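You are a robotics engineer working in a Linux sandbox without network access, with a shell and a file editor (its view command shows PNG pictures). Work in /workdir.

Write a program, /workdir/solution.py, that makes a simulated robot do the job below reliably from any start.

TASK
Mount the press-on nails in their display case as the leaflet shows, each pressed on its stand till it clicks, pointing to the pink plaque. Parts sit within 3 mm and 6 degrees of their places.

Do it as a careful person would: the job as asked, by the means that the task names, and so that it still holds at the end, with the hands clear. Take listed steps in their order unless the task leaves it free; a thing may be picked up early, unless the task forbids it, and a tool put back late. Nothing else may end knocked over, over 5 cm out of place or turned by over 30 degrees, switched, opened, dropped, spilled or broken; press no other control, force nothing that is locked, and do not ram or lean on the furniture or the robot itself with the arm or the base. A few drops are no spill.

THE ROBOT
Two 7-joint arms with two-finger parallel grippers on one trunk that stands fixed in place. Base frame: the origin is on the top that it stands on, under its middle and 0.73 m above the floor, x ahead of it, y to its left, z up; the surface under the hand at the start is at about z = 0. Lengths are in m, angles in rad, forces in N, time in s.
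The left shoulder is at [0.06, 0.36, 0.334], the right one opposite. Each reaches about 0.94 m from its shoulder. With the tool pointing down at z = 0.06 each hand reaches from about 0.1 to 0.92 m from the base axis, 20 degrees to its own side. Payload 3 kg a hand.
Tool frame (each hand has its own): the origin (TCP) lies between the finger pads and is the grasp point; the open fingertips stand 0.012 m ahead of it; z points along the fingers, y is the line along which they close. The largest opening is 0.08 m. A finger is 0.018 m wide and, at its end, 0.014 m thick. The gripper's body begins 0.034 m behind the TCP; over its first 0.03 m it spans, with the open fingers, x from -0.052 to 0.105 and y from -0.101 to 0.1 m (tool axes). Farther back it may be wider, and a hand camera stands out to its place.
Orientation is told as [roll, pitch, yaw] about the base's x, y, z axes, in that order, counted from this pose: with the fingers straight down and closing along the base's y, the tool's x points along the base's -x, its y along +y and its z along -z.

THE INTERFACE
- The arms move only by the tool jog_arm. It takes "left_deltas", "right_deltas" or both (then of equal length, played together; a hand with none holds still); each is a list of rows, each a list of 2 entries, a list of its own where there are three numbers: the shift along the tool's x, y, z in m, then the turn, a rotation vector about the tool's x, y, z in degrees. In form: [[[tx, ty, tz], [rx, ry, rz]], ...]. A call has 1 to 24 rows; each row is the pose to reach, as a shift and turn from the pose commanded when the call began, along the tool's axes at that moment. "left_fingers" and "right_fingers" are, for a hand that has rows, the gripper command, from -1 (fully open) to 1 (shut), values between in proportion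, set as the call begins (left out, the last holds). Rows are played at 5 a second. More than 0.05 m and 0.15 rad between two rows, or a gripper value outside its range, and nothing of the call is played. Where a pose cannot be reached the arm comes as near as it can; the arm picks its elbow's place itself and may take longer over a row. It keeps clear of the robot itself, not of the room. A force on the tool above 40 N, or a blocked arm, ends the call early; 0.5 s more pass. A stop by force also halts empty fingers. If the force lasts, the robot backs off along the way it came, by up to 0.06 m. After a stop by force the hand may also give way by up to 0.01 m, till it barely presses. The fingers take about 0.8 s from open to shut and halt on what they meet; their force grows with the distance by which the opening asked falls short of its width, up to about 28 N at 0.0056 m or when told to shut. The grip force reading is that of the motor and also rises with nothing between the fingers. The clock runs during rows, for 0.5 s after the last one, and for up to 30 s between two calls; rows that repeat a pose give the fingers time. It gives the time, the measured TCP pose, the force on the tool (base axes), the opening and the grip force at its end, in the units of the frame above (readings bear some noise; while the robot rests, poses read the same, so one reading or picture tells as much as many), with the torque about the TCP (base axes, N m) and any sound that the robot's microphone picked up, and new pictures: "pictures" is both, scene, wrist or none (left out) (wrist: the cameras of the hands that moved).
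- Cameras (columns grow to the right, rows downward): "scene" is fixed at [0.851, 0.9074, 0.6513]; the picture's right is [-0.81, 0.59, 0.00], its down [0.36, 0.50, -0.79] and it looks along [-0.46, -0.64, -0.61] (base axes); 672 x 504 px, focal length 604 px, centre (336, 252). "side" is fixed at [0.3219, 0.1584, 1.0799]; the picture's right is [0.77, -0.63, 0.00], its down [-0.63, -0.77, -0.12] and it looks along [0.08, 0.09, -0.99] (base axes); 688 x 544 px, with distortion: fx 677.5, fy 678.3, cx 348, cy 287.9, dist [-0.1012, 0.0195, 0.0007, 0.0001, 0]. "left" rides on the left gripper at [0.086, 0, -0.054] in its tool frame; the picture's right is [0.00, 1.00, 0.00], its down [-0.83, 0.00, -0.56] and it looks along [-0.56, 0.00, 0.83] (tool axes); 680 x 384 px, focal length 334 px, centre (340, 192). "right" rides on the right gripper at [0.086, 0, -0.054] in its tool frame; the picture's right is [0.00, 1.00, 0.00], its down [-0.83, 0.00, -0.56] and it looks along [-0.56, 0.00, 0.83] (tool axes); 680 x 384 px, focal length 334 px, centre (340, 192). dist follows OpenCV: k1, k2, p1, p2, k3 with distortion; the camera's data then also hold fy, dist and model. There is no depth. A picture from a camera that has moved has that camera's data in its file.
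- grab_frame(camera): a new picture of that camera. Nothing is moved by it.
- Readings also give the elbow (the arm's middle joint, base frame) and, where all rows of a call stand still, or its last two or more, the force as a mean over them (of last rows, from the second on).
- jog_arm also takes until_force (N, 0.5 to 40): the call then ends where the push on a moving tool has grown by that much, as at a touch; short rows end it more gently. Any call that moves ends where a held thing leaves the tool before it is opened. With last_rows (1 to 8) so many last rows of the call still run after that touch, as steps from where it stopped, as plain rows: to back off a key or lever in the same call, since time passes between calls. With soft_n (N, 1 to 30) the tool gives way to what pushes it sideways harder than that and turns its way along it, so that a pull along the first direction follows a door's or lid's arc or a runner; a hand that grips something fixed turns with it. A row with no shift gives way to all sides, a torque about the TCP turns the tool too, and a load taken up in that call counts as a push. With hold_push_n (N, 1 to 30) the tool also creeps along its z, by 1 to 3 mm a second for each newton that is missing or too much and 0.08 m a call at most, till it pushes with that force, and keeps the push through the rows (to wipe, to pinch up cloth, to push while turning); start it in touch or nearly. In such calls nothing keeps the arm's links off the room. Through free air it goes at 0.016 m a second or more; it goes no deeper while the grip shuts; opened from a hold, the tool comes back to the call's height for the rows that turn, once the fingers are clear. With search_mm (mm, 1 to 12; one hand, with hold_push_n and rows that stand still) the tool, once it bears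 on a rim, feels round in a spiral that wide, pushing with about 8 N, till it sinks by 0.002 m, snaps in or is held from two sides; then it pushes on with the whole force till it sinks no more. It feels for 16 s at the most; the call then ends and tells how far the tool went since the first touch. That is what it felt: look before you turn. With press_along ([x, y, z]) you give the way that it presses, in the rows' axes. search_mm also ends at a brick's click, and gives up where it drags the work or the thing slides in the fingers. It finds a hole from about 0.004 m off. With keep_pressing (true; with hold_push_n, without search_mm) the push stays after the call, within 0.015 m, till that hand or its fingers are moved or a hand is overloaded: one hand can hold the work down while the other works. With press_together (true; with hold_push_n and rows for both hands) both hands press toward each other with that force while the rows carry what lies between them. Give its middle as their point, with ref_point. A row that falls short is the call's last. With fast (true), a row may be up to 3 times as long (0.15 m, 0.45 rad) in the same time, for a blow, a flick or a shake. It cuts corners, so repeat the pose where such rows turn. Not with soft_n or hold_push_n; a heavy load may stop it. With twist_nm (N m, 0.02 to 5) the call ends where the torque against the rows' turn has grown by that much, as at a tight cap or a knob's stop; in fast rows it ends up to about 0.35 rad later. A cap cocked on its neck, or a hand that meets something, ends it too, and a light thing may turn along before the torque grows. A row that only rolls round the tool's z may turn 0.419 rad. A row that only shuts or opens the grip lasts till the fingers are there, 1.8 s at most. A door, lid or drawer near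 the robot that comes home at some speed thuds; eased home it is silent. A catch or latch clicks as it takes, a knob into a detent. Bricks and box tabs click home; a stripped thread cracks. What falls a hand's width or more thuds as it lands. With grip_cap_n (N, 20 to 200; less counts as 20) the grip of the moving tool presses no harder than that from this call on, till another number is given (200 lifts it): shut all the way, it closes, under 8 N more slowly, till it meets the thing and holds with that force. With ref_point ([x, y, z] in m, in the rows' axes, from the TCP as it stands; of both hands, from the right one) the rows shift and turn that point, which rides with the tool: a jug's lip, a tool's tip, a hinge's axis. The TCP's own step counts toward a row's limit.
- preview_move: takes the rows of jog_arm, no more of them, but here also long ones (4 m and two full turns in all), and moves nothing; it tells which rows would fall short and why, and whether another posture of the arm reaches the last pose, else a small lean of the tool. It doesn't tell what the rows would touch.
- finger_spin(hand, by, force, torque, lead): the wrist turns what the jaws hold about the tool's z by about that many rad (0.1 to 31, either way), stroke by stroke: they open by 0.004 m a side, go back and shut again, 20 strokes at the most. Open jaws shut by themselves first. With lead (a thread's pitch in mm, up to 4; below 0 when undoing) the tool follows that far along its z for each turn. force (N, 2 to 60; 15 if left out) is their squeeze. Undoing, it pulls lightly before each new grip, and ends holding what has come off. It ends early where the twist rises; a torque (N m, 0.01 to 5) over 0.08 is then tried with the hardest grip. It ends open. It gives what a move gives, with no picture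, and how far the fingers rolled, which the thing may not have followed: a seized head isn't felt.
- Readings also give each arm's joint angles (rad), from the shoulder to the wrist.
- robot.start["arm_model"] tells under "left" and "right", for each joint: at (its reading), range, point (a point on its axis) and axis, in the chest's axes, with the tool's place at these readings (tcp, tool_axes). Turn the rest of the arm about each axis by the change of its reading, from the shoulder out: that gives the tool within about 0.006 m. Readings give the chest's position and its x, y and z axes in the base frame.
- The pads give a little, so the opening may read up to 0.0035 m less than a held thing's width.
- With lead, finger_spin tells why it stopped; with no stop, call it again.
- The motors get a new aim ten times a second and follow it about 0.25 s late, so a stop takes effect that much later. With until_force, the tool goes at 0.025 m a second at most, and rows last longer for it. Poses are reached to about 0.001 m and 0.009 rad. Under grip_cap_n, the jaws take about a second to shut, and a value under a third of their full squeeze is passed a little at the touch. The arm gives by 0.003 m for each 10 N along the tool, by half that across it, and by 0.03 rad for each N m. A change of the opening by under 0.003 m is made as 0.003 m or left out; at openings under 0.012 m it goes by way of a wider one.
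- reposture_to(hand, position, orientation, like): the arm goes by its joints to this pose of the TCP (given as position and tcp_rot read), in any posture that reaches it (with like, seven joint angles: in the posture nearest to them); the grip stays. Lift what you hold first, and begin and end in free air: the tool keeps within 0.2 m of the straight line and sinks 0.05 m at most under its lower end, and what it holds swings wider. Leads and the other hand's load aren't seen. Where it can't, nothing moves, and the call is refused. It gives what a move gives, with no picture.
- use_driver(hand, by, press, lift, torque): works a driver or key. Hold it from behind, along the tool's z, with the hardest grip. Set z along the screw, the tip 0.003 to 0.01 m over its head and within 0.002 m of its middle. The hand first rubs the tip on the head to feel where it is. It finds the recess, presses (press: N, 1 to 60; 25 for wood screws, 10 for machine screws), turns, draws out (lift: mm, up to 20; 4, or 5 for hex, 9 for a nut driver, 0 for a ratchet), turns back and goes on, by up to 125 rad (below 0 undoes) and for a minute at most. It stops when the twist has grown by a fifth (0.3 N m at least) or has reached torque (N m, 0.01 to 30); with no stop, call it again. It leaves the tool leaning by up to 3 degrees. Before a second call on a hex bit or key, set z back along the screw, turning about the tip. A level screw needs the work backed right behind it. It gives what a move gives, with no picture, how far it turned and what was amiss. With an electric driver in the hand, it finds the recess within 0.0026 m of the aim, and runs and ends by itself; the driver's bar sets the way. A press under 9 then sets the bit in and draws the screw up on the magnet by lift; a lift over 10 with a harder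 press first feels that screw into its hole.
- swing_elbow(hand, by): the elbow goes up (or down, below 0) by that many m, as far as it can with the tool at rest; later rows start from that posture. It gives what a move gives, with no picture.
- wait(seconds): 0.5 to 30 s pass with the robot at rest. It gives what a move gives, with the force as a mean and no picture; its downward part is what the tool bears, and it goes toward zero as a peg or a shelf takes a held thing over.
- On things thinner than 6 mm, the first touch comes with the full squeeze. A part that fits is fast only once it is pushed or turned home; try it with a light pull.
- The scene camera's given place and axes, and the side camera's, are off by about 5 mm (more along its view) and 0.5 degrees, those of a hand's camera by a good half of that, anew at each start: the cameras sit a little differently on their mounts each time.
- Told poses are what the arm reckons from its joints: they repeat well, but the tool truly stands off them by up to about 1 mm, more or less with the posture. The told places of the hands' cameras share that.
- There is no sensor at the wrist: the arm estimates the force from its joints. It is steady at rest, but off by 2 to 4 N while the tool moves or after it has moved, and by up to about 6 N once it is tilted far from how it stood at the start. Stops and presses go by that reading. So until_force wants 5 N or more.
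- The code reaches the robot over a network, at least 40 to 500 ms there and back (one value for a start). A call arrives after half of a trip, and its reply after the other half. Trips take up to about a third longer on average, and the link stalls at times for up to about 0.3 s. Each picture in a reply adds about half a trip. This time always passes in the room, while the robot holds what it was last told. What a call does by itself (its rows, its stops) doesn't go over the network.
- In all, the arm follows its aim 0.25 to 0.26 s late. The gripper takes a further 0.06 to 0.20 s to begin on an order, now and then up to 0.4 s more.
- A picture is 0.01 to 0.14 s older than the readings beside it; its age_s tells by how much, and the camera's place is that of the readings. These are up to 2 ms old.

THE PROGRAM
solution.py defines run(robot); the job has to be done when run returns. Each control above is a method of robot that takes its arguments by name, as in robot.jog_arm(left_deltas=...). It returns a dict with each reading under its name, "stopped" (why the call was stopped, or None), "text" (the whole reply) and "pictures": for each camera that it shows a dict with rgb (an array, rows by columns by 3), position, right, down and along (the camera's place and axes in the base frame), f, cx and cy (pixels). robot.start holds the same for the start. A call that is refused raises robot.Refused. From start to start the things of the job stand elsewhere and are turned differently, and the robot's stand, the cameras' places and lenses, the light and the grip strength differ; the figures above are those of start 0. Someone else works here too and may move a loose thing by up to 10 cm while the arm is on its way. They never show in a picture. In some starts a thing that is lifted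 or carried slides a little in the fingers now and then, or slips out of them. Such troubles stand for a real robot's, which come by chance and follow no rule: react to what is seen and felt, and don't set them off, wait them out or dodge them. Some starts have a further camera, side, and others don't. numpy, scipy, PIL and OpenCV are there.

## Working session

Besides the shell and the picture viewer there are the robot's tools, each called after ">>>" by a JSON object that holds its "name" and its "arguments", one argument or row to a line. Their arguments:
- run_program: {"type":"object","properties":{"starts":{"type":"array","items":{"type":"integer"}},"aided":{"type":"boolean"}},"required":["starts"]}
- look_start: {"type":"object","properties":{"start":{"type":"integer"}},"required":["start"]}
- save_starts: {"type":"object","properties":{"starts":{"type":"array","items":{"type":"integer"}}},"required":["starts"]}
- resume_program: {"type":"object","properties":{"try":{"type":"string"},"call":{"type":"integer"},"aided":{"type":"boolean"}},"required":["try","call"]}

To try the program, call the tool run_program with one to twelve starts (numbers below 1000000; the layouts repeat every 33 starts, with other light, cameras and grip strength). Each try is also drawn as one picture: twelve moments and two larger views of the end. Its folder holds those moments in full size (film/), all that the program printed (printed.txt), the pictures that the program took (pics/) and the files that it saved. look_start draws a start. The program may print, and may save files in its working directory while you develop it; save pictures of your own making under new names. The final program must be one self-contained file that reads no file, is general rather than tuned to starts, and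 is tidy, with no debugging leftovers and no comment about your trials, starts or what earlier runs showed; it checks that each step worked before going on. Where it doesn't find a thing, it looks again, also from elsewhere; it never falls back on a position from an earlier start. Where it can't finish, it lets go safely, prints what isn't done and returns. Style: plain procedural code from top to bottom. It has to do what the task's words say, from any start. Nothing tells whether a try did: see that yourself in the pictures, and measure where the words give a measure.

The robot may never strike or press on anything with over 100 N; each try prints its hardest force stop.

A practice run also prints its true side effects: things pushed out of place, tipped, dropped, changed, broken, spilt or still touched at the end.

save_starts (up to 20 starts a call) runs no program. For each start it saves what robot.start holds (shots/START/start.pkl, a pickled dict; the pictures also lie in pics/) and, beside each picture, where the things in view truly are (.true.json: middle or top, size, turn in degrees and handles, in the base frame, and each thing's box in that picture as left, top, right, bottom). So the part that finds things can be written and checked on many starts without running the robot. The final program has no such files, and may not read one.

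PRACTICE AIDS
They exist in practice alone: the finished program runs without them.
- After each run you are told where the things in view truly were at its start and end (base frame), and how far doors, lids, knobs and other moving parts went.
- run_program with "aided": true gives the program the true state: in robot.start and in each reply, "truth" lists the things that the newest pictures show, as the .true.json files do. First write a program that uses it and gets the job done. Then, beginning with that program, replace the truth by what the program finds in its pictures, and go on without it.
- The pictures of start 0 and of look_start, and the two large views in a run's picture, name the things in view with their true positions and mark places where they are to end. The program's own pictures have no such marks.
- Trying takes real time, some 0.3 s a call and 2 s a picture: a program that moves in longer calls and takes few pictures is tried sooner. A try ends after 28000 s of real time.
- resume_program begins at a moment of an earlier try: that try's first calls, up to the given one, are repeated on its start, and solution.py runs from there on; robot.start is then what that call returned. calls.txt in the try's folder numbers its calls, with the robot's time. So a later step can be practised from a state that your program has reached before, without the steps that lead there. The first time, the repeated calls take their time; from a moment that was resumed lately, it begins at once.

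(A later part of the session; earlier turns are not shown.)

```bash
cd /workdir && sed -n 110,356p src/c_plan.py
```

```text
        grips = [(10 * abs(x), at(x, 0, 0.009)) for x in (0, -0.05, 0.05, -0.09, 0.09)]
        leans += (0.5, -0.45)
    else:
        grips, lengthwise, spare = [(0, rib @ at(z=-0.007)) for rib in free_ribs()], pose[:3, 1], 0.013
    found, opening = [], min(width_across(name) + spare, 0.08)
    itself = bounds(placed(pose, points_of(name)), yaw_of(pose))[None]
    for extra, grip in grips:
        point = (pose @ grip)[:3, 3]
        for yaw in math.atan2(lengthwise[1], lengthwise[0]) + np.array([0, math.pi]):
            floor = max(floor_under(placed(at(*point, yaw), (0, side * opening / 2, 0)), planes) for side in (1, -1))
            for lean in leans if floor < point[2] + 0.002 else ():
                tool = at(*point, yaw, lean) @ DOWNWARD @ at(z=-0.004)
                tool[2, 3] = max(tool[2, 3], floor + finger_drop(tool) + 0.001)
                if name != "cover" or ball_gap([tool], HAND_BALLS, itself) > 0.003:
                    found.append((extra + 3 * abs(lean), inverse(pose) @ tool, opening))
    return found


def lying_nail_holds(name, pose, planes):
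    """A nail on its back is taken by its sides; face up, these lie on the ground, so its ends are better."""
    tips = floor_under(pose[:3, 3], planes) + 0.0013
    sides, ends = (*placed(pose, (0, 0.002, 0))[:2], tips), (*pose[:2, 3], tips)
    ways = [(4 * is_upright(pose), sides, yaw, width_across(name) + 0.008) for yaw in (math.pi / 2, -math.pi / 2)]
    ways += [(0, ends, yaw, END_OPENING) for yaw in (0, math.pi) if is_upright(pose)]
    leans = (0, 0.15, -0.15, 0.3, -0.3, 0.45) if is_upright(pose) else (0, 0.15, -0.15)
    return [(extra + 6 * abs(lean), inverse(pose) @ tips_at(point, yaw_of(pose) + yaw, lean), opening)
            for extra, point, yaw, opening in ways for lean in leans]


def span(name, pose, yaw, planes):
    """The box round a lying thing along some yaw: least corner (at the fingertips' height), middle, far corner."""
    points = placed(pose, points_of(name)) @ turn(2, yaw)
    low, middle, high = np.linspace(points.min(0), points.max(0), 3)
    low[2] = max(low[2], floor_under(pose[:3, 3] + (0, 0, 0.003), planes)) + 0.0017
    return low, middle, high


def rough_holds(name, pose, planes):
    """The ways to get a small thing out of a tight spot, gripped from any side; a lying stand also by its foot."""
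    best_yaw, found = math.pi / 2 * (name in NAILS and not is_upright(pose)), []
    for yaw in np.arange(0, 6.2, math.pi / 6):
        axes = turn(2, yaw_of(pose) + yaw)
        low, middle, high = span(name, pose, yaw_of(pose) + yaw, planes)
        cost = 2 * abs(math.sin(2 * yaw)) + 4 * abs(math.sin(yaw - best_yaw))
        grips = [(1, middle[0] + shift, 0) for shift in (0.005, -0.005)]
        foot = [placed(pose, (0, 0, 0.003)) @ axes[:, 0]] if name in STANDS and abs(math.sin(yaw)) < 0.6 else []
        for along, lean in itertools.product([middle[0]] + foot, (0, 0.3, -0.3, 0.45, -0.45, 0.6)):
            grips.append((3 * abs(lean) + 50 * abs(along - middle[0]), along, lean))
        for extra, along, lean in grips:
            tool = tips_at(axes @ (along, middle[1], low[2]), yaw_of(pose) + yaw, lean)
            found.append((cost + extra, inverse(pose) @ tool, high[1] - low[1] + 0.007))
    return found


def touches(name, pose, planes):
    """The ways to set the shut fingertips, or one of the open ones, on a nail's crest, right over its stand."""
    return [(max(40 * lean, -80 * lean) + abs(math.cos(yaw)) + 30 * abs(aside),
             tips_at((0, 0.0018, 0.0039), yaw, lean, 0.0002) @ at(y=aside), max(2 * abs(aside) - 0.011, 0))
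            for yaw in np.arange(0, 6.2, math.pi / 6) for lean in (0, 0.1, -0.1, 0.25, -0.25, 0.45)
            for aside in (0, 0.025, -0.025, 0.045, -0.045)]


def rubs(name, pose, planes):
    """The ways to set the shut fingertips on a lying nail so as to drag it."""
    return [(3 * abs(lean) + 500 * short,
             inverse(pose) @ tips_at(placed(at(*pose[:3, 3], yaw), (short, 0, 0.0035)), yaw, lean), 0)
            for yaw in np.arange(0, 6.2, math.pi / 8) for lean in (0, 0.3, -0.3, 0.45, -0.45, 0.6, 0.8, 1)
            for short in ((0, 0.003) if lean > 0.5 else (0,))]


def shoves(name, pose, planes):
    """The ways to set the fingertips behind a lying thing so as to push it, each with the goal that it leads to."""
    found = []
    for way in yaw_of(pose) + np.arange(0, 6.2, math.pi / 12):
        axes, (low, middle, high) = turn(2, way), span(name, pose, way, planes)
        path = [at(*length * axes[:, 0]) for length in np.linspace(0, 0.075, 9)]
        lack = crowding(name, (path[-1] @ pose)[None, :3, 3] * (1, 1, 0), 0.09)[0]
        for (quarter, opening), lean, aside in itertools.product(
                ((0, 0.008), (2, 0.008), (0, 0), (1, 0), (2, 0), (3, 0)), (0, 0.3, 0.6, 0.9), (0, 0.004, -0.004)):
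            behind = 0.013 + 0.004 * (quarter % 2) + (high[2] - low[2]) * math.tan(lean) * (quarter == 0)
            point = axes @ (low[0] - behind, middle[1] + aside, 0)
            tool = at(*point, way + quarter * math.pi / 2, lean) @ DOWNWARD @ at(z=-0.01)
            tool[2, 3] = low[2] + finger_drop(tool)
            if ball_gap([step @ tool for step in path], finger_balls(opening), planes) > 0.001:
                cost = 60 * lack + 3 * lean + 200 * (abs(aside) + 0.008 - opening)
                found.append((cost, inverse(pose) @ tool, opening, path[-1] @ pose))
    return found


def alike(name, pose):
    """The poses in which a thing is just as it is in this one."""
    return turned(pose, 24 if name in STANDS and is_upright(pose) else 2 if name == "cover" else 1)


def cheapest(hand, poses, hold, planes, opening):
    """Of some poses of a held thing, the handiest: its cost, the posture above it and the pose."""
    return min(((*reach(hand, pose @ hold, planes, opening), pose) for pose in poses), key=lambda option: option[0])


def obstacles(name, goal, things):
    """The solids for a hand that takes a thing to a goal: neither the thing nor the stand that it goes on."""
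    return solids({other: pose for other, pose in things.items()
                   if other != name and (other not in STANDS or name not in NAILS or apart(pose, goal) > 0.005)})


def plan_transfer(name, goals, things, limit=np.inf, manner=holds):
    """The handiest way to take a thing to one of some goals, if there is one that costs less than the limit."""
    planes = obstacles(name, goals[0], things)
    later = obstacles(name, goals[0], without(things, *riders(name)))
    ways = manner(name, things[name], planes)
    if len(alike(name, things[name])) > 1:
        ways = [way for way in ways if way[1][0, 0] < 0]
    options = [(extra + 0.6 * (hand != state["near"]), hand, *way) for hand in SIDE for extra, *way in ways]
    best = {"cost": np.inf, "name": name}
    for extra, hand, hold, opening, *own_goals in sorted(options, key=lambda option: option[0]):
        if extra + 0.3 > min(best["cost"], limit):
            break
        pick, joints, pose = cheapest(hand, alike(name, things[name]), hold, planes, opening)
        if extra + pick < min(best["cost"], limit):
            put, _, goal = cheapest(hand, own_goals or goals, hold, later, opening - 0.002)
            if extra + pick + put < min(best["cost"], limit):
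                best = {"cost": extra + pick + put, "name": name, "hand": hand, "hold": hold, "opening": opening,
                        "joints": joints, "pose": pose, "goal": goal, "manner": manner}
    return best


def plan_meeting(hand, name, hold):
    """Where the two hands can face each other, with a nail's hollow side toward the hand that holds it.

    Gives that hand's posture, the other's posture a little way off, and the other's hold on the nail's ends."""
    planes, other, options = solids(without(state["things"], name)), OTHER[hand], []
    for along, height, slant in itertools.product((0.36, 0.48), (0.17, 0.28), (0, 0.4, 0.8)):
        for spin in np.arange(0.2, 6.2, math.pi / 4):
            nail = (at(*room_point(along, 0.08, height), -SIDE[state["near"]] * slant, roll=SIDE[hand] * math.pi / 2)
                    @ at(yaw=spin))
            giving, giving_cost = usable_postures(hand, nail @ hold, planes)
            for ends in turned(at(z=0.007) @ DOWNWARD, 2) if len(giving) else ():
                waiting, waiting_cost = usable_postures(other, nail @ ends @ at(z=-0.09), planes)
                taking_cost = usable_postures(other, nail @ ends, planes)[1]
                if len(waiting) and len(taking_cost):
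                    options.append((giving_cost.min() + waiting_cost.min() + taking_cost.min() + 5 * height,
                                    giving[giving_cost.argmin()], waiting[waiting_cost.argmin()], ends))
    if not options:
        raise Trouble("the hands can't meet")
    log("meeting cost %.1f" % min(option[0] for option in options))
    return min(options, key=lambda option: option[0])[1:]


def crowding(name, spots, room):
    """What some places lack of this much room for a thing, and of a fair distance from the robot and the edge."""
    feet = np.linalg.norm(spots[:, None, :2] - TRUNK_BALLS[[0, 5, 10], :2], axis=-1).min(1)
    free = distance_to(solids(without(state["things"], name)), spots)
    return (np.maximum(room - free, 0) + np.maximum(0.3 - feet, 0) / 2
            + 3 * np.maximum(TABLE_EDGE + 0.1 - spots @ state["inward"], 0))


def clearance(points, planes):
    """How far some points on the table stay from these solids and from the arms' feet."""
    feet = np.linalg.norm(points[:, None, :2] - FEET[:, :2], axis=-1) - FEET[:, 2]
    return min(distance_to(planes, points).min(), feet.min())


def plan_sweep(name):
    """How to set one end of the cover down over a lying thing, and the pull that takes that to a roomier place."""
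    things, pose, options = state["things"], state["things"][name], []
    planes, best = solids(without(things, name, "cover")), {"cost": np.inf}
    rim = np.array([[x, y, 0.005] for x in np.linspace(-0.105, 0.105, 18) for y in (-0.027, 0, 0.027)])
    pulls = np.array([pull for pull in rings((0.04, 0), (0.07, 0), (0.13, 0))[::2] if pull[0] > -0.001])
    for way in np.arange(0, 6.2, math.pi / 24):
        low, middle, high = span(name, pose, way, planes)
        start, slack = at(yaw=way) @ at(low[0] + 0.097, middle[1]), 0.024 - high[1] + middle[1]
        shifts = (pulls - pulls.clip(-slack, slack) * (0, 1, 0)) @ turn(2, -way)
        lack = crowding(name, (pose[:3, 3] + [*shifts, (0, 0, 0)]) * (1, 1, 0), 0.05)
        for pull, shift, left in zip(pulls @ turn(2, -way), shifts, lack):
            swept = (placed(start, rim) + np.linspace(0 * pull, pull, 12)[:, None]).reshape(-1, 3)
            if slack > 0.004 and left < lack[-1] - 0.01 and clearance(swept, planes) > 0.004:
                options.append((200 * left, start, at(*pull), at(*shift) @ pose))
    for extra, start, pull, end in sorted(options, key=lambda option: option[0])[:60]:
        plan = plan_transfer("cover", alike("cover", start), things, best["cost"] - extra)
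        if plan["cost"] < np.inf:
            plan["cost"] += extra + reach(plan["hand"], pull @ plan["goal"] @ plan["hold"], planes, 0.056)[0]
            best = min(best, dict(plan, pull=pull, end=end), key=lambda option: option["cost"])
    return best


def ways_out(name):
    """The roomiest of the poses to which a lying nail can be dragged."""
    pose, shifts = state["things"][name], rings((0.07, 0))
    paths = pose[:3, 3] + (0, 0, 0.004) + np.linspace(0.2 * shifts, shifts, 12)
    gap = distance_to(solids(without(state["things"], name)), paths).min(0)
    lack = crowding(name, paths[-1] * (1, 1, 0), 0.09) + 10 * np.maximum(0.012 - gap, 0)
    return [at(*shift) @ pose for shift in shifts[lack < lack.min() + 0.025]]


def free_spots(name, room):
    """Places on the table this far from everything else: near the thing, near the base and between the arms."""
    things, found = state["things"], []
    spots = np.array([room_point(along, inward, 0.005) for along in np.arange(0.05, 0.85, 0.04)
                      for inward in np.arange(TABLE_EDGE + 0.14, 0.32, 0.04)])
    lack = crowding(name, spots, room)
    for middle in (things[name][:3, 3], things.get("base", things[name])[:3, 3], (0.4, 0, 0), (0.4, 0, 0)):
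        spot = spots[(10 * lack + np.linalg.norm(spots - middle, axis=1)).argmin()]
        found.append(at(*spot[:2]))
        lack[np.linalg.norm(spots - spot, axis=1) < 0.09] = np.inf
    return found


def riders(name):
    """The nails that go with a thing when it is slid."""
    things = state["things"]
    return [nail for nail in NAILS if name == "rack" and nail in things and is_on_rib(things[nail])]


def moved_to(name, pose):
    """The things as they would be with one of them elsewhere."""
    things = state["things"]
    return {**things, **{other: pose @ inverse(things[name]) @ things[other] for other in [name] + riders(name)}}


def is_on_rib(pose):
    return abs(pose[2, 3] - ON_RIB) < 0.004


def is_perched(pose):
    """Whether a nail rests on a rib or on a stand."""
    return is_on_rib(pose) or abs(pose[2, 3] - ON_STAND) < 0.005


def has_fallen(name):
    """Whether a stand or a nail has left its first place and lies about."""
    return name in state["last seen"] and (name in STANDS or name in NAILS and not is_perched(state["things"][name]))


def small_shifts(name, distance=0.04):
    """Poses to which the base or the rack can be slid while staying this close to where it was found."""
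    home, things = state["home"][name], state["things"]
    others = solids(without(things, name, *riders("rack")))
    rim = points_of(name) * (1, 1, 0) + (0, 0, 0.005)
    poses = [at(distance * math.cos(way), distance * math.sin(way)) @ home @ at(yaw=yaw)
             for yaw in (0, 0.22, -0.22, 0.42, -0.42) for way in np.arange(0, 6.2, math.pi / 4)]
    poses += [home @ at(yaw=yaw) for yaw in (0.42, -0.42)]
    needed = min(0.008, clearance(placed(things[name], rim), others) - 0.001)

    def gap(pose, share):
        return clearance(placed(things[name] @ nudge(share * between(things[name], pose)), rim), others)

    return [pose for pose in poses if all(gap(pose, share) > needed for share in (0.35, 0.7, 1))]
```

```bash
cd /workdir && cat src/g_job.py
```

```text
# ---------------------------------------------------------------- handling things

def close_on(plan):
    """Shut the fingers and give the opening asked; on a nail no further than needed, lest they ride up on it."""
    name, hand = plan["name"], plan["hand"]
    least = END_GRIP if by_ends(name, plan["hold"]) else width_across(name) - 0.007 if name in NAILS else 0
    stepwise = name in NAILS and plan["manner"] is rough_holds
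    for asked in [*np.arange(width_of(hand) - 0.011, least + 0.003, -0.0035)] * stepwise + [least]:
        set_fingers(hand, asked)
        if width_of(hand) > asked + 0.0012:
            break
    return asked


def grip(plan):
    """Close the fingers on a thing as planned; tells whether it lay where the plan has it."""
    name, hand, hold, things = plan["name"], plan["hand"], plan["hold"], state["things"]
    log("plan", name, hand, "cost %.1f" % plan["cost"], "lean %.2f" % math.asin((plan["pose"] @ hold)[2, 0]))
    things[name] = plan["pose"]
    state["fumbles"][name] += 1
    learn_camera(hand)
    travel(hand, plan["joints"])
    set_fingers(hand, plan["opening"])
    views = [look(hand)]
    tool = confirm(name, views) @ hold
    if difference(tool, plan["pose"] @ hold) > 0.015:
        return False
    move(hand, at(z=0.06) @ tool, at(z=0.035 if name in (*STANDS, "cover") else 0.02) @ tool, until_force=12)
    pose = confirm(name, views + [look(hand)])
    if difference(pose @ hold, tool) > 0.008:
        return False
    tool = pose @ hold
    if name in NAILS and is_upright(pose) and not is_perched(pose) and not by_ends(name, hold):
        move(hand, at(z=0.008) @ tool, step=0.005, until_force=12)
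        if not touch_down(hand, 0.018):
            raise Trouble(f"there is nothing under the {name}")
    else:
        move(hand, at(z=0.015) @ tool, tool, step=0.005, until_force=12)
        if name in NAILS:
            home_in(hand, tool, 0.0008, 0.00025 if is_perched(pose) else 0.001)
    log("before grip", between(tool_of(hand), tool))
    plan["asked"] = close_on(plan)
    expected = 0.03 if by_ends(name, hold) else width_across(name)
    log("after grip", between(tool_of(hand), tool), width_of(hand), "asked", plan["asked"], plan["manner"].__name__)
    misfit = plan["manner"] is holds and not -0.0045 < width_of(hand) - expected < 0.002
    if misfit or width_of(hand) < plan["asked"] + 0.0012:
        set_fingers(hand, plan["opening"])
        forget(name)
        raise Trouble(f"the fingers didn't get the {name}")
    state["fumbles"][name] = 0
    return True


def pick(plan, tries=0):
    """Take a thing up, for so many tries at its place in the base; tells whether it is in the hand."""
    name, hand, things = plan["name"], plan["hand"], state["things"]
    if not grip(plan):
        return False
    hold = inverse(things[name]) @ tool_of(hand)
    hold = hold @ at(y=inverse(hold)[1, 3])
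    state["held"] = {"hand": hand, "name": name, "opening": plan["opening"], "hold": hold, "as taken": hold,
                     "rest": things[name], "tries": tries, "asked": plan["asked"], "width": width_of(hand)}
    aim = state["aim"][hand]
    move(hand, at(z=0.012) @ aim, step=0.004)
    jog(hand, HOVER @ aim)
    return True


def carry(goals):
    """Bring the held thing above the handiest of some goals, and give that goal."""
    held = state["held"]
    planes = obstacles(held["name"], goals[0], state["things"])
    _, joints, goal = cheapest(held["hand"], goals, held["hold"], planes, held["opening"] - 0.002)
    log("carry cost %.1f" % _)
    if joints is None:
        held["tries"] = 0
        raise Trouble(f"the place for the {held['name']} is out of reach")
    travel(held["hand"], joints)
    return goal


def let_go(hand):
    state["held"] = None
    set_fingers(hand, min(width_of(hand) + 0.008, 0.08))
    move(hand, at(z=0.02) @ state["aim"][hand], step=0.005)
    jog(hand, at(z=0.07) @ state["aim"][hand])


def table_goals(name, posture, turns=12):
    """Poses in which a thing can be left on the table in some posture."""
    return [goal for spot in free_spots(name, 0.14 if name == "cover" else 0.07)
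            for goal in turned(spot @ grounded(name, posture), turns)]


def lower(goals):
    """Bring the held thing down onto the table at the handiest of some goals, and give that goal."""
    held, goal = state["held"], carry(goals)
    move(held["hand"], at(z=0.05) @ goal @ held["hold"], until_force=12)
    if not touch_down(held["hand"], 0.028):
        touch_down(held["hand"], 0.03)
    return goal


def set_down(goals=None):
    """Leave the held thing on the table, as it was taken if no goals are given, and look at it anew."""
    held = state["held"]
    state["things"][held["name"]] = lower(goals or table_goals(held["name"], held["rest"]))
    state["held"] = None
    forget(held["name"])
    let_go(held["hand"])


def hand_over():
    """Pass the held nail to the other hand, which takes it from its top side."""
    held = state["held"]
    hand, other, name = held["hand"], OTHER[held["hand"]], held["name"]
    giving, waiting, ends = plan_meeting(hand, name, held["hold"])
    set_fingers(other, END_OPENING)
    travel(hand, giving)
    follow_route(other, waiting)
    check_hold(look(hand))
    tool = state["things"][name] @ ends
    try:
        move(other, tool @ at(z=-0.03), tool, step=0.01, until_force=12)
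        set_fingers(other, END_GRIP)
        log("hand over", between(tool_of(other), tool), width_of(other))
        if not END_GRIP + 0.0007 < width_of(other) < 0.03:
            raise Trouble(f"the {other} hand didn't get the {name} nail")
        state["held"] = dict(held, hand=other, hold=ends, opening=END_OPENING, rest=np.eye(4),
                             asked=END_GRIP, width=width_of(other))
    finally:
        empty = OTHER[state["held"]["hand"]] if state["held"] else other
        set_fingers(empty, width_of(empty) + 0.012)
        jog(empty, state["aim"][empty] @ at(z=-0.09))


def drag(plan):
    """Move a lying thing along with the fingertips, set on it or behind it."""
    name, hand = plan["name"], plan["hand"]
    log("plan", plan["manner"].__name__, name, hand, "cost %.1f" % plan["cost"], "lean %.2f" % math.asin((plan["pose"] @ plan["hold"])[2, 0]))
    learn_camera(hand)
    travel(hand, plan["joints"])
    set_fingers(hand, 0.05)
    tool = at(*(confirm(name, [look(hand)]) - plan["pose"])[:2, 3]) @ plan["pose"] @ plan["hold"]
    shift = plan["goal"] @ inverse(plan["pose"])
    forget(name)
    set_fingers(hand, plan["opening"])
    move(hand, at(z=0.05) @ tool, at(z=0.008) @ tool, until_force=12)
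    if plan["manner"] is shoves:
        move(hand, tool, step=0.002, until_force=6)
        jog(hand, shift @ tool, step=0.004, until_force=6)
    elif touch_down(hand, 0.014, 5) and tool_of(hand)[2, 3] < tool[2, 3] + 0.003:
        jog(hand, shift @ state["aim"][hand], step=0.004, hold_push_n=6, press_along=(-tool[2, :3]).tolist())
    state["last seen"][name] = at(*(tool_of(hand) - tool)[:2, 3]) @ plan["pose"]
    jog(hand, at(z=0.02) @ state["aim"][hand], step=0.005)


def sweep_out(name, plan):
    """Set the held cover over a lying thing that no hand can reach, and draw the thing out with it."""
    hand = plan["hand"]
    lower([plan["goal"]])
    log("plan sweep", name, "cost %.1f" % plan["cost"], state["things"][name][:2, 3], plan["end"][:2, 3], "cover z", state["things"]["cover"][2, 3])
    state["things"][name], eased = plan["end"], at(z=0.001) @ state["aim"][hand]
    jog(hand, eased, plan["pull"] @ eased, step=0.007, until_force=12)
    jog(hand, at(z=0.05) @ state["aim"][hand], step=0.005)
    rise(hand, 0.16)
    set_down()
    forget(name)


def fetch(name):
    """Get a thing out of a tight spot; one that has fallen is dragged, pushed or gripped anyhow, by turns.

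    Where none of that can be done, it may be a mistake of sight; if it is seen there again, it is swept out."""
    things, state["fumbles"][name] = state["things"], 0
    manners = [rough_holds, shoves] if has_fallen(name) else [holds]
    if name in STANDS and is_upright(things[name]):
        del manners[1:]
    elif name in NAILS and things[name][2, 3] < 0.008:
        manners.insert(0, rubs)
    state["fetches"][name] += 1
    for manner in np.roll(manners, 1 - state["fetches"][name]):
        goals = ways_out(name) if manner is rubs else table_goals(name, things[name])
        plan = plan_transfer(name, goals, things, manner=manner)
        if plan["cost"] > 12 and make_way(name, goals, plan["cost"], manner):
            return
        if plan["cost"] < np.inf:
            if manner in (rubs, shoves):
                drag(plan)
            elif pick(plan):
                set_down()
            return
    if mistakes(name, things[name]) and things[name][2, 3] < 0.012:
        plan = plan_sweep(name)
    if plan["cost"] == np.inf:
        doubt(name)
        raise Trouble(f"the {name} is out of reach")
    if pick(plan):
        sweep_out(name, plan)


def take(plan, goals, tries):
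    """Pick a thing up as planned or, if that is awkward, do what makes it easier; tells whether it is in the hand."""
    if plan["cost"] > (5 if tries else 9) and make_way(plan["name"], goals, plan["cost"]):
        return False
    if plan["cost"] == np.inf:
        fetch(plan["name"])
        return False
    return pick(plan, tries)


def set_upright(name):
    """Turn a fallen nail over between the hands, or raise a fallen stand so far that it tips onto its foot."""
    goals = table_goals(name, at(pitch=0.42) if name in STANDS else state["things"][name])
    if not take(plan_transfer(name, goals, state["things"]), goals, 0):
        return
    if name in NAILS:
        hand_over()
    set_down(goals if name in STANDS else None)


def slide(plan):
    """Slide the base or the rack over the table."""
    name, hand = plan["name"], plan["hand"]
    if not grip(plan):
        return
    change, before, start = plan["goal"] @ inverse(state["things"][name]), tool_of(hand), state["aim"][hand]
    end = pose_from((*(change @ start)[:2, 3], start[2, 3]), turn(2, yaw_of(change)) @ start[:3, :3])
    jog(hand, end, step=max(0.007, apart(start, end) / 22), until_force=15)
    state["things"].update(moved_to(name, tool_of(hand) @ inverse(before) @ state["things"][name]))
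    let_go(hand)


def make_way(name, goals, cost, manner=holds):
    """Move the cover, the rack or the thing itself, if that makes its way to the goals easier; tells whether it did."""
    things, best, limit, changes = state["things"], None, min(cost, 30), []
    if name in NAILS and is_on_rib(things[name]) and free_ribs():
        changes.append(("rack", small_shifts("rack")))
    if name != "cover" and plan_transfer(name, goals, without(things, "cover"), limit - 1, manner)["cost"] < limit:
        changes.append(("cover", table_goals("cover", things["cover"])))
    if manner is holds:
        changes.append((name, table_goals(name, things[name], 1 if len(alike(name, things[name])) > 2 else 6)))
    for mover, poses in changes:
        handling, weight = 3 if mover in NAILS else 1, 1 if mover == name else 1 / 3
        for pose in poses:
            after = plan_transfer(name, goals, moved_to(mover, pose), limit - handling, manner)["cost"] + handling
            if after < limit:
                plan = plan_transfer(mover, alike(mover, pose), things, (limit - after) / weight)
                if plan["cost"] < np.inf:
                    best, limit = plan, after + weight * plan["cost"]
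    log("make way", name, "%.1f -> %.1f" % (cost, limit), best and best["name"])
    if best and best["name"] == "rack":
        slide(best)
    elif best and pick(best):
        set_down(alike(best["name"], best["goal"]))
    return best is not None


def arrange_base():
    """Slide the empty base a little if that makes its holes much easier to reach; further only if it has to be."""
    def toil(base, limit):
        things = {**without(state["things"], "cover", *STANDS), "base": base}
        things.update({name: base @ seat(index) for index, name in enumerate(STANDS)})
        total = 0
        for name in ("red", "green", "blue", "purple", "white"):
            goal = base @ place_of(name)
            planes = obstacles(name, goal, things)
            place_only = min(extra + reach(hand, goal @ hold, planes, opening - 0.002)[0]
                             for extra, hold, opening in holds(name, goal, planes) for hand in SIDE)
            total += min(plan_transfer(name, [goal], things, 7)["cost"], 7 + min(place_only, 20))
            total += min(plan_transfer(name, [goal], {**things, name: goal}, 10, touches)["cost"], 10)
            if total > limit:
                break
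        return total

    things = state["things"]
    best, limit = None, toil(things["base"], np.inf) - 5
    log("base awkwardness %.1f" % (limit + 5))
    for distance, bearable in ((0.04, 12), (0.09, 65)):
        for pose in small_shifts("base", distance) if limit > bearable else []:
            after = toil(pose, limit)
            if after < limit:
                plan = plan_transfer("base", [pose], things, 3 * (limit - after))
                if plan["cost"] < np.inf:
                    best, limit = plan, after + plan["cost"] / 3
    log("base then %.1f" % limit, best is not None)
    if best:
        slide(best)
    state["base arranged"] = not best or difference(things["base"], best["goal"]) < 0.01


# ---------------------------------------------------------------- the job

def line_up(name, place):
    """Bring the held part just above its place; gives the place and the tool's pose for it."""
    held, things = state["held"], state["things"]
    hand = held["hand"]
    goal = carry(alike(name, things["base"] @ place))
    place, planned = inverse(things["base"]) @ goal, goal @ held["hold"]
    views = [look(hand)]
    check_hold(views[0])
    tool = confirm("base", views) @ place @ held["hold"]
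    if difference(tool, planned) > 0.02:
        raise Trouble("the base or the hold isn't as planned")
    move(hand, at(z=0.07) @ tool, at(z=0.058 if name == "cover" else 0.025) @ tool, until_force=12)
    views.append(look(hand))
    check_hold(views[1])
    tool = confirm("base", views) @ place @ held["hold"]
    if name == "cover":
        move(hand, at(z=0.055) @ tool, at(z=0.016) @ tool, step=0.005, until_force=8)
    move(hand, at(z=0.017) @ tool, at(z=0.0105) @ tool, step=0.004, until_force=8)
    home_in(hand, at(z=0.0105) @ tool, 0.0004, 0.0004)
    return place, tool


def sink_in(hand, tool):
    """Lower the held part till it rests in its place; where it lands on an edge, try a little aside."""
    name, above = state["held"]["name"], state["aim"][hand]
    shifts = sorted(itertools.product(range(-4, 5), (-1, 0, 1)), key=lambda shift: math.hypot(0.6 * shift[0], shift[1]))
    for shift in shifts[:19 if name == "cover" else 11 if name in STANDS or name in state["clicked"] else 1]:
        if any(shift):
            aside = at(*turn(2, yaw_of(tool)) @ (*shift, 0) * 0.001) @ above
            move(hand, above, at(z=0.003) @ aside, aside, step=0.003)
        touch_down(hand, 0.0145, 5)
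        log("lowered", shift, between(tool_of(hand), tool))
        if tool_of(hand)[2, 3] < tool[2, 3] + 0.0032:
            return
    state["held"]["tries"] -= 1
    raise Trouble(f"the {name} doesn't go in")


def settle_cover(hand):
    """One end of the cover may still ride on the lining, so ease it along both ways and let it sink each time."""
    middle, lengthwise = at(z=0.001) @ state["aim"][hand], state["things"]["base"][:3, 0]
    state["held"] = None
    for shift in (0.0045, -0.0045):
        set_fingers(hand, width_across("cover") + 0.006)
        set_fingers(hand, 0)
        jog(hand, at(z=0.001) @ state["aim"][hand], at(*shift * lengthwise) @ middle, step=0.002, until_force=15)


def install(name, place):
    """Put the held part in its place."""
    hand = state["held"]["hand"]
    place, tool = line_up(name, place)
    sink_in(hand, tool)
    state["placed"][name] = place
    if name == "cover":
        settle_cover(hand)
    let_go(hand)
    review(hand, name)


def review(hand, name):
    """Look at the base and at the part that was just set in it."""
    note("base", state["things"]["base"])
    views = [look(hand)]
    confirm("base", views)
    check_placed(name, views)


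def press_on(name):
    """Press a nail onto its stand with the shut fingertips, harder and harder, till it clicks."""
    things = state["things"]
    plan = plan_transfer(name, [things[name]], things, manner=touches)
    if plan["cost"] > 12 and make_way(name, [things[name]], plan["cost"], touches):
        return
    if plan["cost"] == np.inf:
        raise Trouble(f"the {name} nail is out of reach")
    hand = plan["hand"]
    log("press plan", name, hand, "cost %.1f" % plan["cost"], "lean %.2f" % math.asin(plan["hold"][2, 0]), "yaw %.0f" % math.degrees(yaw_of(plan["hold"])))
    learn_camera(hand)
    travel(hand, plan["joints"])
    set_fingers(hand, plan["opening"])
    tool = confirm("base", [look(hand)]) @ place_of(name) @ plan["hold"]
    move(hand, at(z=0.05) @ tool, at(z=0.01) @ tool, until_force=8)
    home_in(hand, at(z=0.01) @ tool, 0.0006, 0.0008)
    touch_down(hand, 0.014, 5)
    touching = aim = state["aim"][hand]
    while name not in state["clicked"] and aim[2, 3] > touching[2, 3] - 0.025:
        aim = at(*0.8 * (touching - tool_of(hand))[:2, 3], -0.0022) @ aim
        reply = jog(hand, aim)
        log("press", between(tool_of(hand), tool), state["reading"][hand + "_wrist_force"], name in state["clicked"])
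        gave_way = (tool_of(hand) @ inverse(plan["hold"]))[2, 3] < ON_STAND - 0.004
        if gave_way or reply["stopped"] or reply[hand + "_wrist_force"][2] >= 31:
            break
    jog(hand, touching, at(z=0.01) @ touching, step=0.004)
    jog(hand, HOVER @ touching)
    set_fingers(hand, 0.03)
    review(hand, name)
    if name not in state["clicked"]:
        del state["placed"][name]
        raise Trouble(f"the {name} nail didn't click")
    state["inspected"] &= name != NAILS[-1]


def straighten(name):
    """Turn a nail that sits crooked on its stand, without lifting it."""
    plan = plan_transfer(name, [state["things"]["base"] @ place_of(name)], state["things"])
    state["turns"][name] += 1
    log("straighten", name, "%.1f" % plan["cost"])
    if plan["cost"] < np.inf:
        slide(plan)
    state["placed"][name], state["inspected"] = place_of(name), False


def steps_left():
    """The leaflet's steps that aren't done: what each is called, the parts that would do, and their place."""
    loose = [name for name in STANDS if name not in state["placed"]]
    mounted = state["clicked"] & set(state["placed"])
    steps = [(f"stand in hole {index + 1}", loose, seat(index)) for index in range(5) if stand_in(index) is None]
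    steps += [(f"{name} nail", [name], place_of(name)) for name in NAILS if name not in mounted]
    return steps if "cover" in state["placed"] else steps + [("cover", ["cover"], place_of("cover"))]


def work_on(names, place):
    """Do the next thing that brings one of these parts to a place in the base."""
    things, held = state["things"], state["held"]
    goals = alike(names[0], things["base"] @ place)
    if held:
        if held["name"] in names and held["tries"] > 0:
            install(held["name"], place)
        else:
            set_down()
        return
    if names[0] in state["placed"]:
        press_on(names[0])
        return
    shift, twist = np.linalg.norm(between(goals[0], things[names[0]]).reshape(2, 3), axis=1)
    if names[0] in NAILS and shift < 0.004 and twist < 0.6 and state["turns"][names[0]] < 4:
        straighten(names[0])
        return
    fallen = [name for name in names if not is_upright(things[name]) or has_fallen(name) and state["fumbles"][name] > 2]
    names = [name for name in names if name not in fallen]
    if fallen and (not names or state["setbacks"] < 5 or things[fallen[0]][2, 3] > 0.023):
        (fetch if state["fumbles"][fallen[0]] > 2 else set_upright)(fallen[0])
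        return
    plan = {"cost": np.inf, "name": names[0]}
    for name in sorted(names, key=lambda name: apart(things[name], goals[0])):
        plan = min(plan, plan_transfer(name, goals, things, plan["cost"] - 0.5), key=lambda option: option["cost"])
    take(plan, goals, 3)


def back_off():
    """Bring the hands up into free air."""
    for hand in SIDE:
        rise(hand, 0.16 if is_held("cover") else 0.12)


def begin(robot):
    """The hands start over the work, so the wall is on the side away from them."""
    side = 1 if robot.start["left_position"][1] + robot.start["right_position"][1] > 0 else -1
    state.update({"robot": robot, "reading": dict(robot.start), "near": "left" if side > 0 else "right",
                  "along": np.array([1, side, 0]) / math.sqrt(2), "inward": np.array([1, -side, 0]) / math.sqrt(2),
                  "things": {}, "last seen": {}, "home": {}, "placed": {}, "held": None, "clicked": set(),
                  "ribs": {}, "base arranged": False, "inspected": True, "rng": np.random.default_rng(0),
                  "mistaken": [], "failed": [], "setbacks": 0,
                  **{kind: collections.Counter() for kind in ("fumbles", "fetches", "turns", "askew")},
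                  "mount": {hand: CAMERA for hand in SIDE}, "calibrated": set(),
                  "table tint": {hand: np.float32([0.22, 0.03, 4.8]) for hand in SIDE}})
    state["aim"] = {hand: tool_of(hand) for hand in SIDE}


def finish():
    """Leave the hands empty and clear of everything."""
    try:
        back_off()
        if state["held"]:
            set_down()
    except (Trouble, state["robot"].Refused) as trouble:
        print(trouble)
    if state["held"]:
        hand = state["held"]["hand"]
        state["held"] = None
        for _ in range(int(tool_of(hand)[2, 3] / 0.03) + 1):
            if jog(hand, at(z=-0.03) @ state["aim"][hand], step=0.002, until_force=6)["stopped"]:
                break
        set_fingers(hand, min(width_of(hand) + 0.008, 0.08))
    for hand in SIDE:
        rise(hand, 0.2)


def run(robot):
    begin(robot)
    for hand in SIDE:
        rise(hand, 0.34)
    effort = {}
    while steps_left():
        step, names, place = steps_left()[0]
        if step not in effort:
            state["setbacks"] = 0
        effort[step] = effort.get(step, 0) + 1
        if effort[step] > 70:
            break
        try:
            back_off()
            find_missing()
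            if not state["base arranged"]:
                arrange_base()
            elif state["placed"] and not state["inspected"] and not state["held"]:
                inspect_base()
            else:
                work_on(names, place)
        except (Trouble, robot.Refused) as trouble:
            print(f"{step}: {trouble}")
            log("TROUBLE", step, trouble)
            state["setbacks"] += 1
            if state["held"]:
                state["held"]["tries"] -= 1
            effort[step] += 16 if str(trouble).startswith("can't find") else 1
    finish()
    if steps_left():
        print("Not done: " + ", ".join(step for step, _, _ in steps_left()))
```

```bash
cd /workdir && cat src/f_find.py
```

```text
# ---------------------------------------------------------------- finding things

CLOSE_FIT = (10, 6, 4, 3, 2, 2, 2)


def look(hand):
    return make_view(act("grab_frame", camera=hand)["pictures"][hand], hand)


def view_from(hand, target, distance, leans=(0.59, 0.4, 0.2), yaws=np.arange(0, 6.2, math.pi / 6)):
    """Look at a point from the handiest posture; gives a list with that view, or an empty one."""
    held = state["held"]
    planes, options = solids(without(state["things"], held and held["name"])), []
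    for yaw in yaws:
        for rank, lean in enumerate(leans):
            tool = at(*target, yaw, lean) @ DOWNWARD @ at(*-placed(CAMERA, (0, 0, distance)))
            if ball_gap([tool], carried_balls(hand), planes) > 0.02:
                options += [(cost + 0.4 * rank + 0.15 * np.linalg.norm(joints - joints_of(hand)), joints)
                            for joints, cost in zip(*usable_postures(hand, tool, planes))]
    if not options:
        return []
    travel(hand, min(options, key=lambda option: option[0])[1])
    return [look(hand)]


def learn_camera(hand):
    """Look at the fingers at several openings, over the table."""
    for along in (0.65, 0.4, 0.15):
        if hand in state["calibrated"] or state["held"]:
            return
        views = view_from(hand, room_point(along * (1 if hand == state["near"] else 0.6), 0.05), 0.44)
        for opening in (0.012, 0.03):
            set_fingers(hand, opening)
            views.append(look(hand))
        state["mount"][hand] = CAMERA
        if calibrate(hand, views) > 0.4:
            state["calibrated"].add(hand)
        set_fingers(hand, 0.08)


def looking_hand():
    """The hand to look with, its camera ready."""
    hand = state["held"]["hand"] if state["held"] else state["near"]
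    learn_camera(hand)
    if not state["held"] and width_of(hand) < 0.07:
        set_fingers(hand, 0.08)
    return hand


def looks_of(name):
    """A thing's shape as it shows close up: the cover's rim, a stand down to its hole, the base with what is in it."""
    if name == "cover":
        return COVER_RIM
    if name in STANDS and name in state["placed"]:
        return [part("gold", rings((0.011, 0.0075)))] + shape_of(name)[1:]
    if name != "base":
        return shape_of(name)
    inside = without(state["placed"], "cover")
    holes = [hole for index, hole in enumerate(shape_of(name)[3:]) if stand_in(index) is None]
    return shape_of(name)[:3] + holes + [part(tint, placed(place, points)) for other, place in inside.items()
                                         for tint, points, _ in looks_of(other)]


def stand_in(index):
    """The stand that is seated in a hole."""
    seated = [name for name, place in state["placed"].items() if name in STANDS and apart(place, seat(index)) < 0.01]
    return seated[0] if seated else None


def note(name, pose):
    """Take down where a thing is; what is set in the base goes with it."""
    state["things"][name] = pose
    if name == "base":
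        state["things"].update({other: pose @ place for other, place in state["placed"].items()})


def play_of(name, pose, shift):
    """How far a resting thing may be from where it is thought to be, as shifts and turns in its own axes."""
    if name in STANDS:
        return [shift, shift, 0.0005, 0, 0, 0] if is_upright(pose) else [0.001, shift, shift, 40 * shift, 0.05, 0]
    if name in NAILS:
        return [shift, shift, 0.0005, 0.003, 0.003, 30 * shift]
    return [shift, shift, 0.0005, 0.002, 0.002, 5 * shift]


def rivals(name, pose):
    """The poses for which this one is easily taken."""
    if name in NAILS and not is_perched(pose):
        return turned(pose, 2) + turned(pose @ at(pitch=math.pi), 2)
    if name in STANDS and not is_upright(pose) and pose[2, 3] > 0.023:
        return [pose, at(z=-0.004) @ pose @ at(pitch=-0.35)]
    return turned(pose, 2 if name in ("leaflet", *NAILS) else 1)


def guesses(name, views, middle, radius):
    """The likely poses of a thing near a point, in all the ways in which it may rest."""
    things, fell = state["things"], name in state["last seen"]
    shape = shape_of(name) + COVER_RIM if name == "cover" else looks_of(name)
    rests = [at(z=ON_RIB if name in NAILS else 0)]
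    if name in NAILS and fell:
        rests += [at(z=0.003), at(z=0.071)]
    if name in STANDS and fell:
        rests += [LYING, at(z=0.016) @ LYING]
    found = [(score, pose, rest) for rest in rests for pose, score in search(views, shape, rest, middle, radius)]
    log("guesses", name, ["%.2f" % entry[0] for entry in found])
    ground = solids({other: things[other] for other in ("leaflet", "base", "rack", "cover") if other in things})
    places = [place for _, names, place in steps_left() if name in names and name != "cover"]
    poses = [things["base"] @ place for place in places if fell and "base" in things]
    for score, pose, rest in found:
        if score > max(0.18, 0.7 * max(entry[0] for entry in found)):
            if is_on_rib(pose) and (not fell or "rack" in things and apart(pose, things["rack"]) < 0.085):
                poses.append(pose)
            if fell and name in NAILS + STANDS:
                floor = floor_under(placed(pose, (0, 0, 0.015 * (name in STANDS))) + (0, 0, 0.04), ground)
                height = 0.003 if name in NAILS else 0 if is_upright(pose) else LYING[2, 3]
                poses.append(at(z=floor + height - pose[2, 3]) @ pose)
            elif name not in NAILS:
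                poses += turned(pose, 2 if name == "base" else 1)
    return poses


def uncluttered(name, views):
    """The views without the things that could be taken for this one or that hide it."""
    others = ["leaflet"] + (["base"] if name == "cover" else [*STANDS] if name in STANDS else [])
    others += [other for other in NAILS + STANDS if is_held(other)]
    views = hiding(views, *(other for other in others if other != name))
    for view, rib in itertools.product(views, free_ribs() if name == "white" and "rack" in state["things"] else ()):
        blank_out(view, placed(state["things"]["rack"] @ rib, RIB * (0.6, 0.9, 1)))
    return views


def shows_pattern(name, view, pose):
    """Only a nail's top side has a pattern; the green one's is a thin stripe, which from afar merely makes it paler."""
    middle = [[x * width_across(name) * np.interp(y, (-0.012, -0.004), (0.05, 0.25)), y, 0.002]
              for y in np.linspace(-0.012, 0.01, 23) for x in np.linspace(-1, 1, 7)]
    greenness = np.log((view["rgb"][..., 1] + 4) / (view["rgb"][..., 0] + 4))
    plain = np.maximum(greenness, view["tints"]["table"]) if name == "green" else view["tints"][shape_of(name)[0][0]]
    return np.percentile(sample(plain, project(view, placed(pose, middle))[None]), 8) < 0.25


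def mistakes(name, pose):
    """How often a thing was thought to be at this place and wasn't."""
    return min(2, sum(other == name and apart(pose, place) < 0.012 for other, place in state["mistaken"]))


def doubt(name):
    """A thing doesn't seem to be where it was thought to be."""
    if name in NAILS and is_on_rib(state["things"][name]):
        forget("rack")
    elif has_fallen(name):
        state["mistaken"].append((name, state["things"][name]))
    forget(name)


def best_fit(name, views, shape, poses, shift, reaches):
    """Fit a thing from several poses and their rivals; gives the best agreement and its pose."""
    fits = [fit(views, shape, guess, play_of(name, guess, shift), reaches)
            for pose in poses for guess in rivals(name, pose)]
    log("fits", name, ["%.2f" % agreement(views, shape, pose) for pose in fits])
    fits = [(agreement(views, shape, pose) - 0.1 * mistakes(name, pose), pose) for pose in fits]
    fits.sort(key=lambda entry: -entry[0])
    if not fits:
        return 0, None
    share, best = fits[0]
    if name in NAILS and not is_perched(best):
        face_up = all(shows_pattern(name, view, best) for view in views)
        best = next((pose for _, pose in fits if (pose[2, 2] > 0) == face_up and apart(pose, best) < 0.01), best)
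    return share, best


def find(name, views, middle, radius):
    """Look for a thing near a point in views from above."""
    things, views = state["things"], uncluttered(name, views)
    if name in STANDS and name not in state["last seen"]:
        views = hiding(views, "rack")
    least = 0.35 if name == "white" and name in state["last seen"] else 0.2
    shift, reaches = (0.03, (60, 40, 40, 25, 25, 12, 8, 5, 3)) if name == "leaflet" else (0.006, (12, 8, 5, 3, 3))
    share, pose = best_fit(name, views, looks_of(name), guesses(name, views, middle, radius), shift, reaches)
    if share > least:
        before = state["last seen"].get(name, pose)
        if name in ("rack", "cover"):
            pose = min(turned(pose, 2), key=lambda same: difference(same, before))
        elif name in NAILS and name not in state["ribs"]:
            state["ribs"][name] = min(RIBS, key=lambda rib: apart(things["rack"] @ rib, pose))
        note(name, pose)
        things.update({nail: pose @ inverse(before) @ things[nail] for nail in riders(name)})
        state["home"][name] = pose @ inverse(before) @ state["home"].get(name, before)
        log("found", name, error=(name, pose))


def missing():
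    return [name for name in ("leaflet", "base", "rack", "cover", *STANDS, *NAILS) if name not in state["things"]]


def survey(hand, offset):
    """Look over the whole table for the things whose places aren't known."""
    things, views = state["things"], []
    for along, inward in ((0.68, -0.07), (0.68, 0.18), (0.4, 0.18), (0.12, 0.18), (0.12, -0.07), (0.4, -0.07)):
        views += view_from(hand, room_point(along + offset[0], inward + offset[1]), 0.44)
    if "leaflet" not in things:
        facing = math.atan2(state["inward"][1], state["inward"][0]) + np.array([0, -0.3, 0.3])
        views += view_from(hand, room_point(0.45 + offset[0], 0.42, 0.1), 0.5, (0, -0.2, 0.2), facing)
    for name in missing():
        if name == "leaflet":
            find(name, views, room_point(0.45, 0.45), 0.25)
        elif name not in NAILS or name in state["last seen"]:
            find(name, views, room_point(0.42, 0.08), 0.56)
        elif "rack" in things:
            find(name, views, things["rack"][:3, 3], 0.09)


def find_nearby(name):
    """Look for a thing round the place where it was last seen."""
    middle = state["last seen"][name][:3, 3] * (1, 1, 0)
    views = views_round(middle, 0.3)
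    if views:
        find(name, views, middle, 0.2)


def find_missing():
    """Look for what isn't known, at last everywhere and from other sides; what has strayed gets a second look."""
    things, lost = state["things"], [name for name in missing() if name in state["last seen"]]
    for name in lost:
        find_nearby(name)
    for offset in ((0, 0), (0.1, -0.07), (-0.1, 0.05)):
        if missing():
            survey(looking_hand(), offset)
    for name in lost:
        if name in things and has_fallen(name) and apart(things[name], state["last seen"][name]) > 0.06:
            state["last seen"][name] = things.pop(name)
            find_nearby(name)
            if name not in things:
                state["mistaken"].append((name, state["last seen"][name]))
    if missing():
        raise Trouble("can't find the " + ", ".join(missing()))


def confirm(name, views):
    """Fit a thing anew to one close view or two; raises Trouble if it isn't there."""
    if not views:
        raise Trouble(f"there is no way to look at the {name}")
    views, guess, shape = uncluttered(name, views), state["things"][name], looks_of(name)
    shift, reaches = 0.004 / len(views), (20, 12, 8, 5, 3, 3, 2, 2, 2)[2 * len(views) - 2:]
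    share, pose = best_fit(name, views, shape, [guess], shift, reaches)
    if name == "base" and len(views) == 1:
        rival_share, rival = best_fit(name, views, shape, [guess @ at(PITCH), guess @ at(-PITCH)], shift, reaches)
        pose = rival if rival_share > share + 0.12 else pose
    share = agreement(views[-1:], shape[2:] if name == "cover" and len(views) > 1 else shape, pose)
    log("confirm", name, "agreement %.2f" % share, "moved", between(guess, pose), error=(name, pose))
    hard_to_see = name in state["last seen"] or is_held("cover") or "cover" in state["placed"]
    if share < (0.28 if not hard_to_see else 0.11 if name == "base" else 0.15):
        doubt(name)
        raise Trouble(f"the {name} isn't where it was")
    note(name, pose)
    return pose


def sits_askew(name, view, guess, level_share):
    """Whether the held nail fits the picture better when it is tilted about its edges."""
    edge = at(0, 0.002, -0.003)
    shape = [part(tint, placed(inverse(edge), points)) for tint, points, _ in shape_of(name)]
    play = [0.0003, 0.001, 0.001, 0.15, 0.15, 0.05]
    fits = [fit([view], shape, guess @ edge @ at(pitch=pitch, roll=roll), play, CLOSE_FIT)
            for pitch, roll in ((0, 0), (0.3, 0), (-0.3, 0), (0, 0.3), (0, -0.3))]
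    shares = [agreement([view], shape, pose) for pose in fits]
    tilt = np.linalg.norm(between(guess, fits[np.argmax(shares)])[3:5])
    log("askew?", "%.2f tilt %.2f width change %.2f" % (max(shares), tilt, 1000 * (view["width"] - state["held"]["width"])))
    return max(shares) > max(level_share + 0.04, 0.38) and tilt > 0.2


def check_hold(view):
    """See how the held thing sits in the fingers, where it may have slid or swung unless it is held by its ends."""
    held, view = state["held"], dict(view, open=view["open nearby"])
    name, guess = held["name"], view["tool"] @ inverse(held["as taken"])
    if by_ends(name, held["hold"]):
        return
    play = ([0.0003, 0.0002, 0.003, 0.005, 0.005, 0] if name in STANDS else
            [0.003, 0.0003, 0.003, 0.002, 0.05, 0.005] if name == "cover" else
            [0.0003, 0.0008, 0.002, 0.02, 0.01, 0.05])
    fits = [fit([view], looks_of(name), at(z=-sunk) @ guess, play, CLOSE_FIT) for sunk in (0, 0.005, 0.01, 0.015)]
    shares = [agreement([view], looks_of(name), pose) for pose in fits]
    pose = fits[np.argmax(shares - 0.03 * np.arange(4))]
    log("in hand", name, "agreement %.2f %.2f" % (shares[0], max(shares[1:])), "moved", between(guess, pose), error=(name, pose))
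    changed = abs(view["width"] - held["width"]) > 0.00045
    unlike = max(shares) < 0.12 and name != "white" and not is_perched(held["rest"])
    if name in NAILS and state["askew"][name] < 2 and (changed or unlike or sits_askew(name, view, guess, max(shares))):
        state["askew"][name] += 1
        held["tries"] = 0
        raise Trouble(f"the {name} nail sits askew in the fingers")
    if max(shares) > 0.25 and (name == "cover" or pose[2, 3] < guess[2, 3] + 0.0012):
        held["hold"] = inverse(pose) @ view["tool"]
        state["things"][name] = pose
    elif name == "cover":
        raise Trouble("the cover has shifted in the fingers")


def views_round(point, distance):
    """Two views of a point from above, from different sides."""
    hand, aside = looking_hand(), 0.2 * distance * state["along"]
    return view_from(hand, point + aside, distance) + view_from(hand, point - aside, distance)


def views_across(point, distance):
    """Slanting views from the base's front and back, in which the nails stand out against the table."""
    hand, yaws = looking_hand(), yaw_of(state["things"]["base"]) + np.array([0, 0.4, -0.4, 0.8, -0.8])
    views = [view for side in (1, -1)
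             for view in view_from(hand, point, distance, (-0.2, 0, 0.2), yaws + side * math.pi / 2)]
    return views or views_round(point, distance)


def fit_placed(name, views):
    """How clearly the pictures show a part near where it was set, its pose, and whether that is its place."""
    expected, shape = state["things"][name], shape_of(name) if name == "cover" else looks_of(name)
    spin = 0.3 if name in NAILS else 0 if name in STANDS else 0.1
    pose = fit(views, shape, expected, [0.003, 0.003, 0.0003, 0.005, 0.005, spin], CLOSE_FIT)
    share, off = agreement(views, shape, pose), between(expected, pose)
    log("placed", name, "agreement %.2f" % share, off, error=(name, expected))
    straight = abs(off[5]) < min(0.1, 0.05 + 0.015 * state["turns"][name] + (name not in state["clicked"]))
    return share, pose, share > (0.1 if name == "cover" else 0.22) and np.linalg.norm(off[:2]) < 0.003 and straight


def check_placed(name, views):
    """Make sure that a part sits in its place; in case of doubt, look again from close by."""
    first = fit_placed(name, views)
    if first[2]:
        return
    views = (views_across if name in NAILS else views_round)(state["things"][name][:3, 3], 0.2)
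    confirm("base", views)
    second = fit_placed(name, views)
    if not second[2]:
        forget(name)
        share, pose, _ = max(first, second, key=lambda found: found[0])
        if share > (0.22 if name in state["clicked"] else 0.28 if name in NAILS else 0.4):
            note(name, pose)
        raise Trouble(f"the {name} isn't in its place")


def inspect_base():
    """Make sure that everything that was set in the base is still there."""
    views = views_round(placed(state["things"]["base"], (0, 0, 0.03)), 0.26)
    confirm("base", views)
    for index, nail in enumerate(NAILS):
        if stand_in(index):
            check_placed(nail if nail in state["placed"] else stand_in(index), views)
    state["inspected"] = True
```

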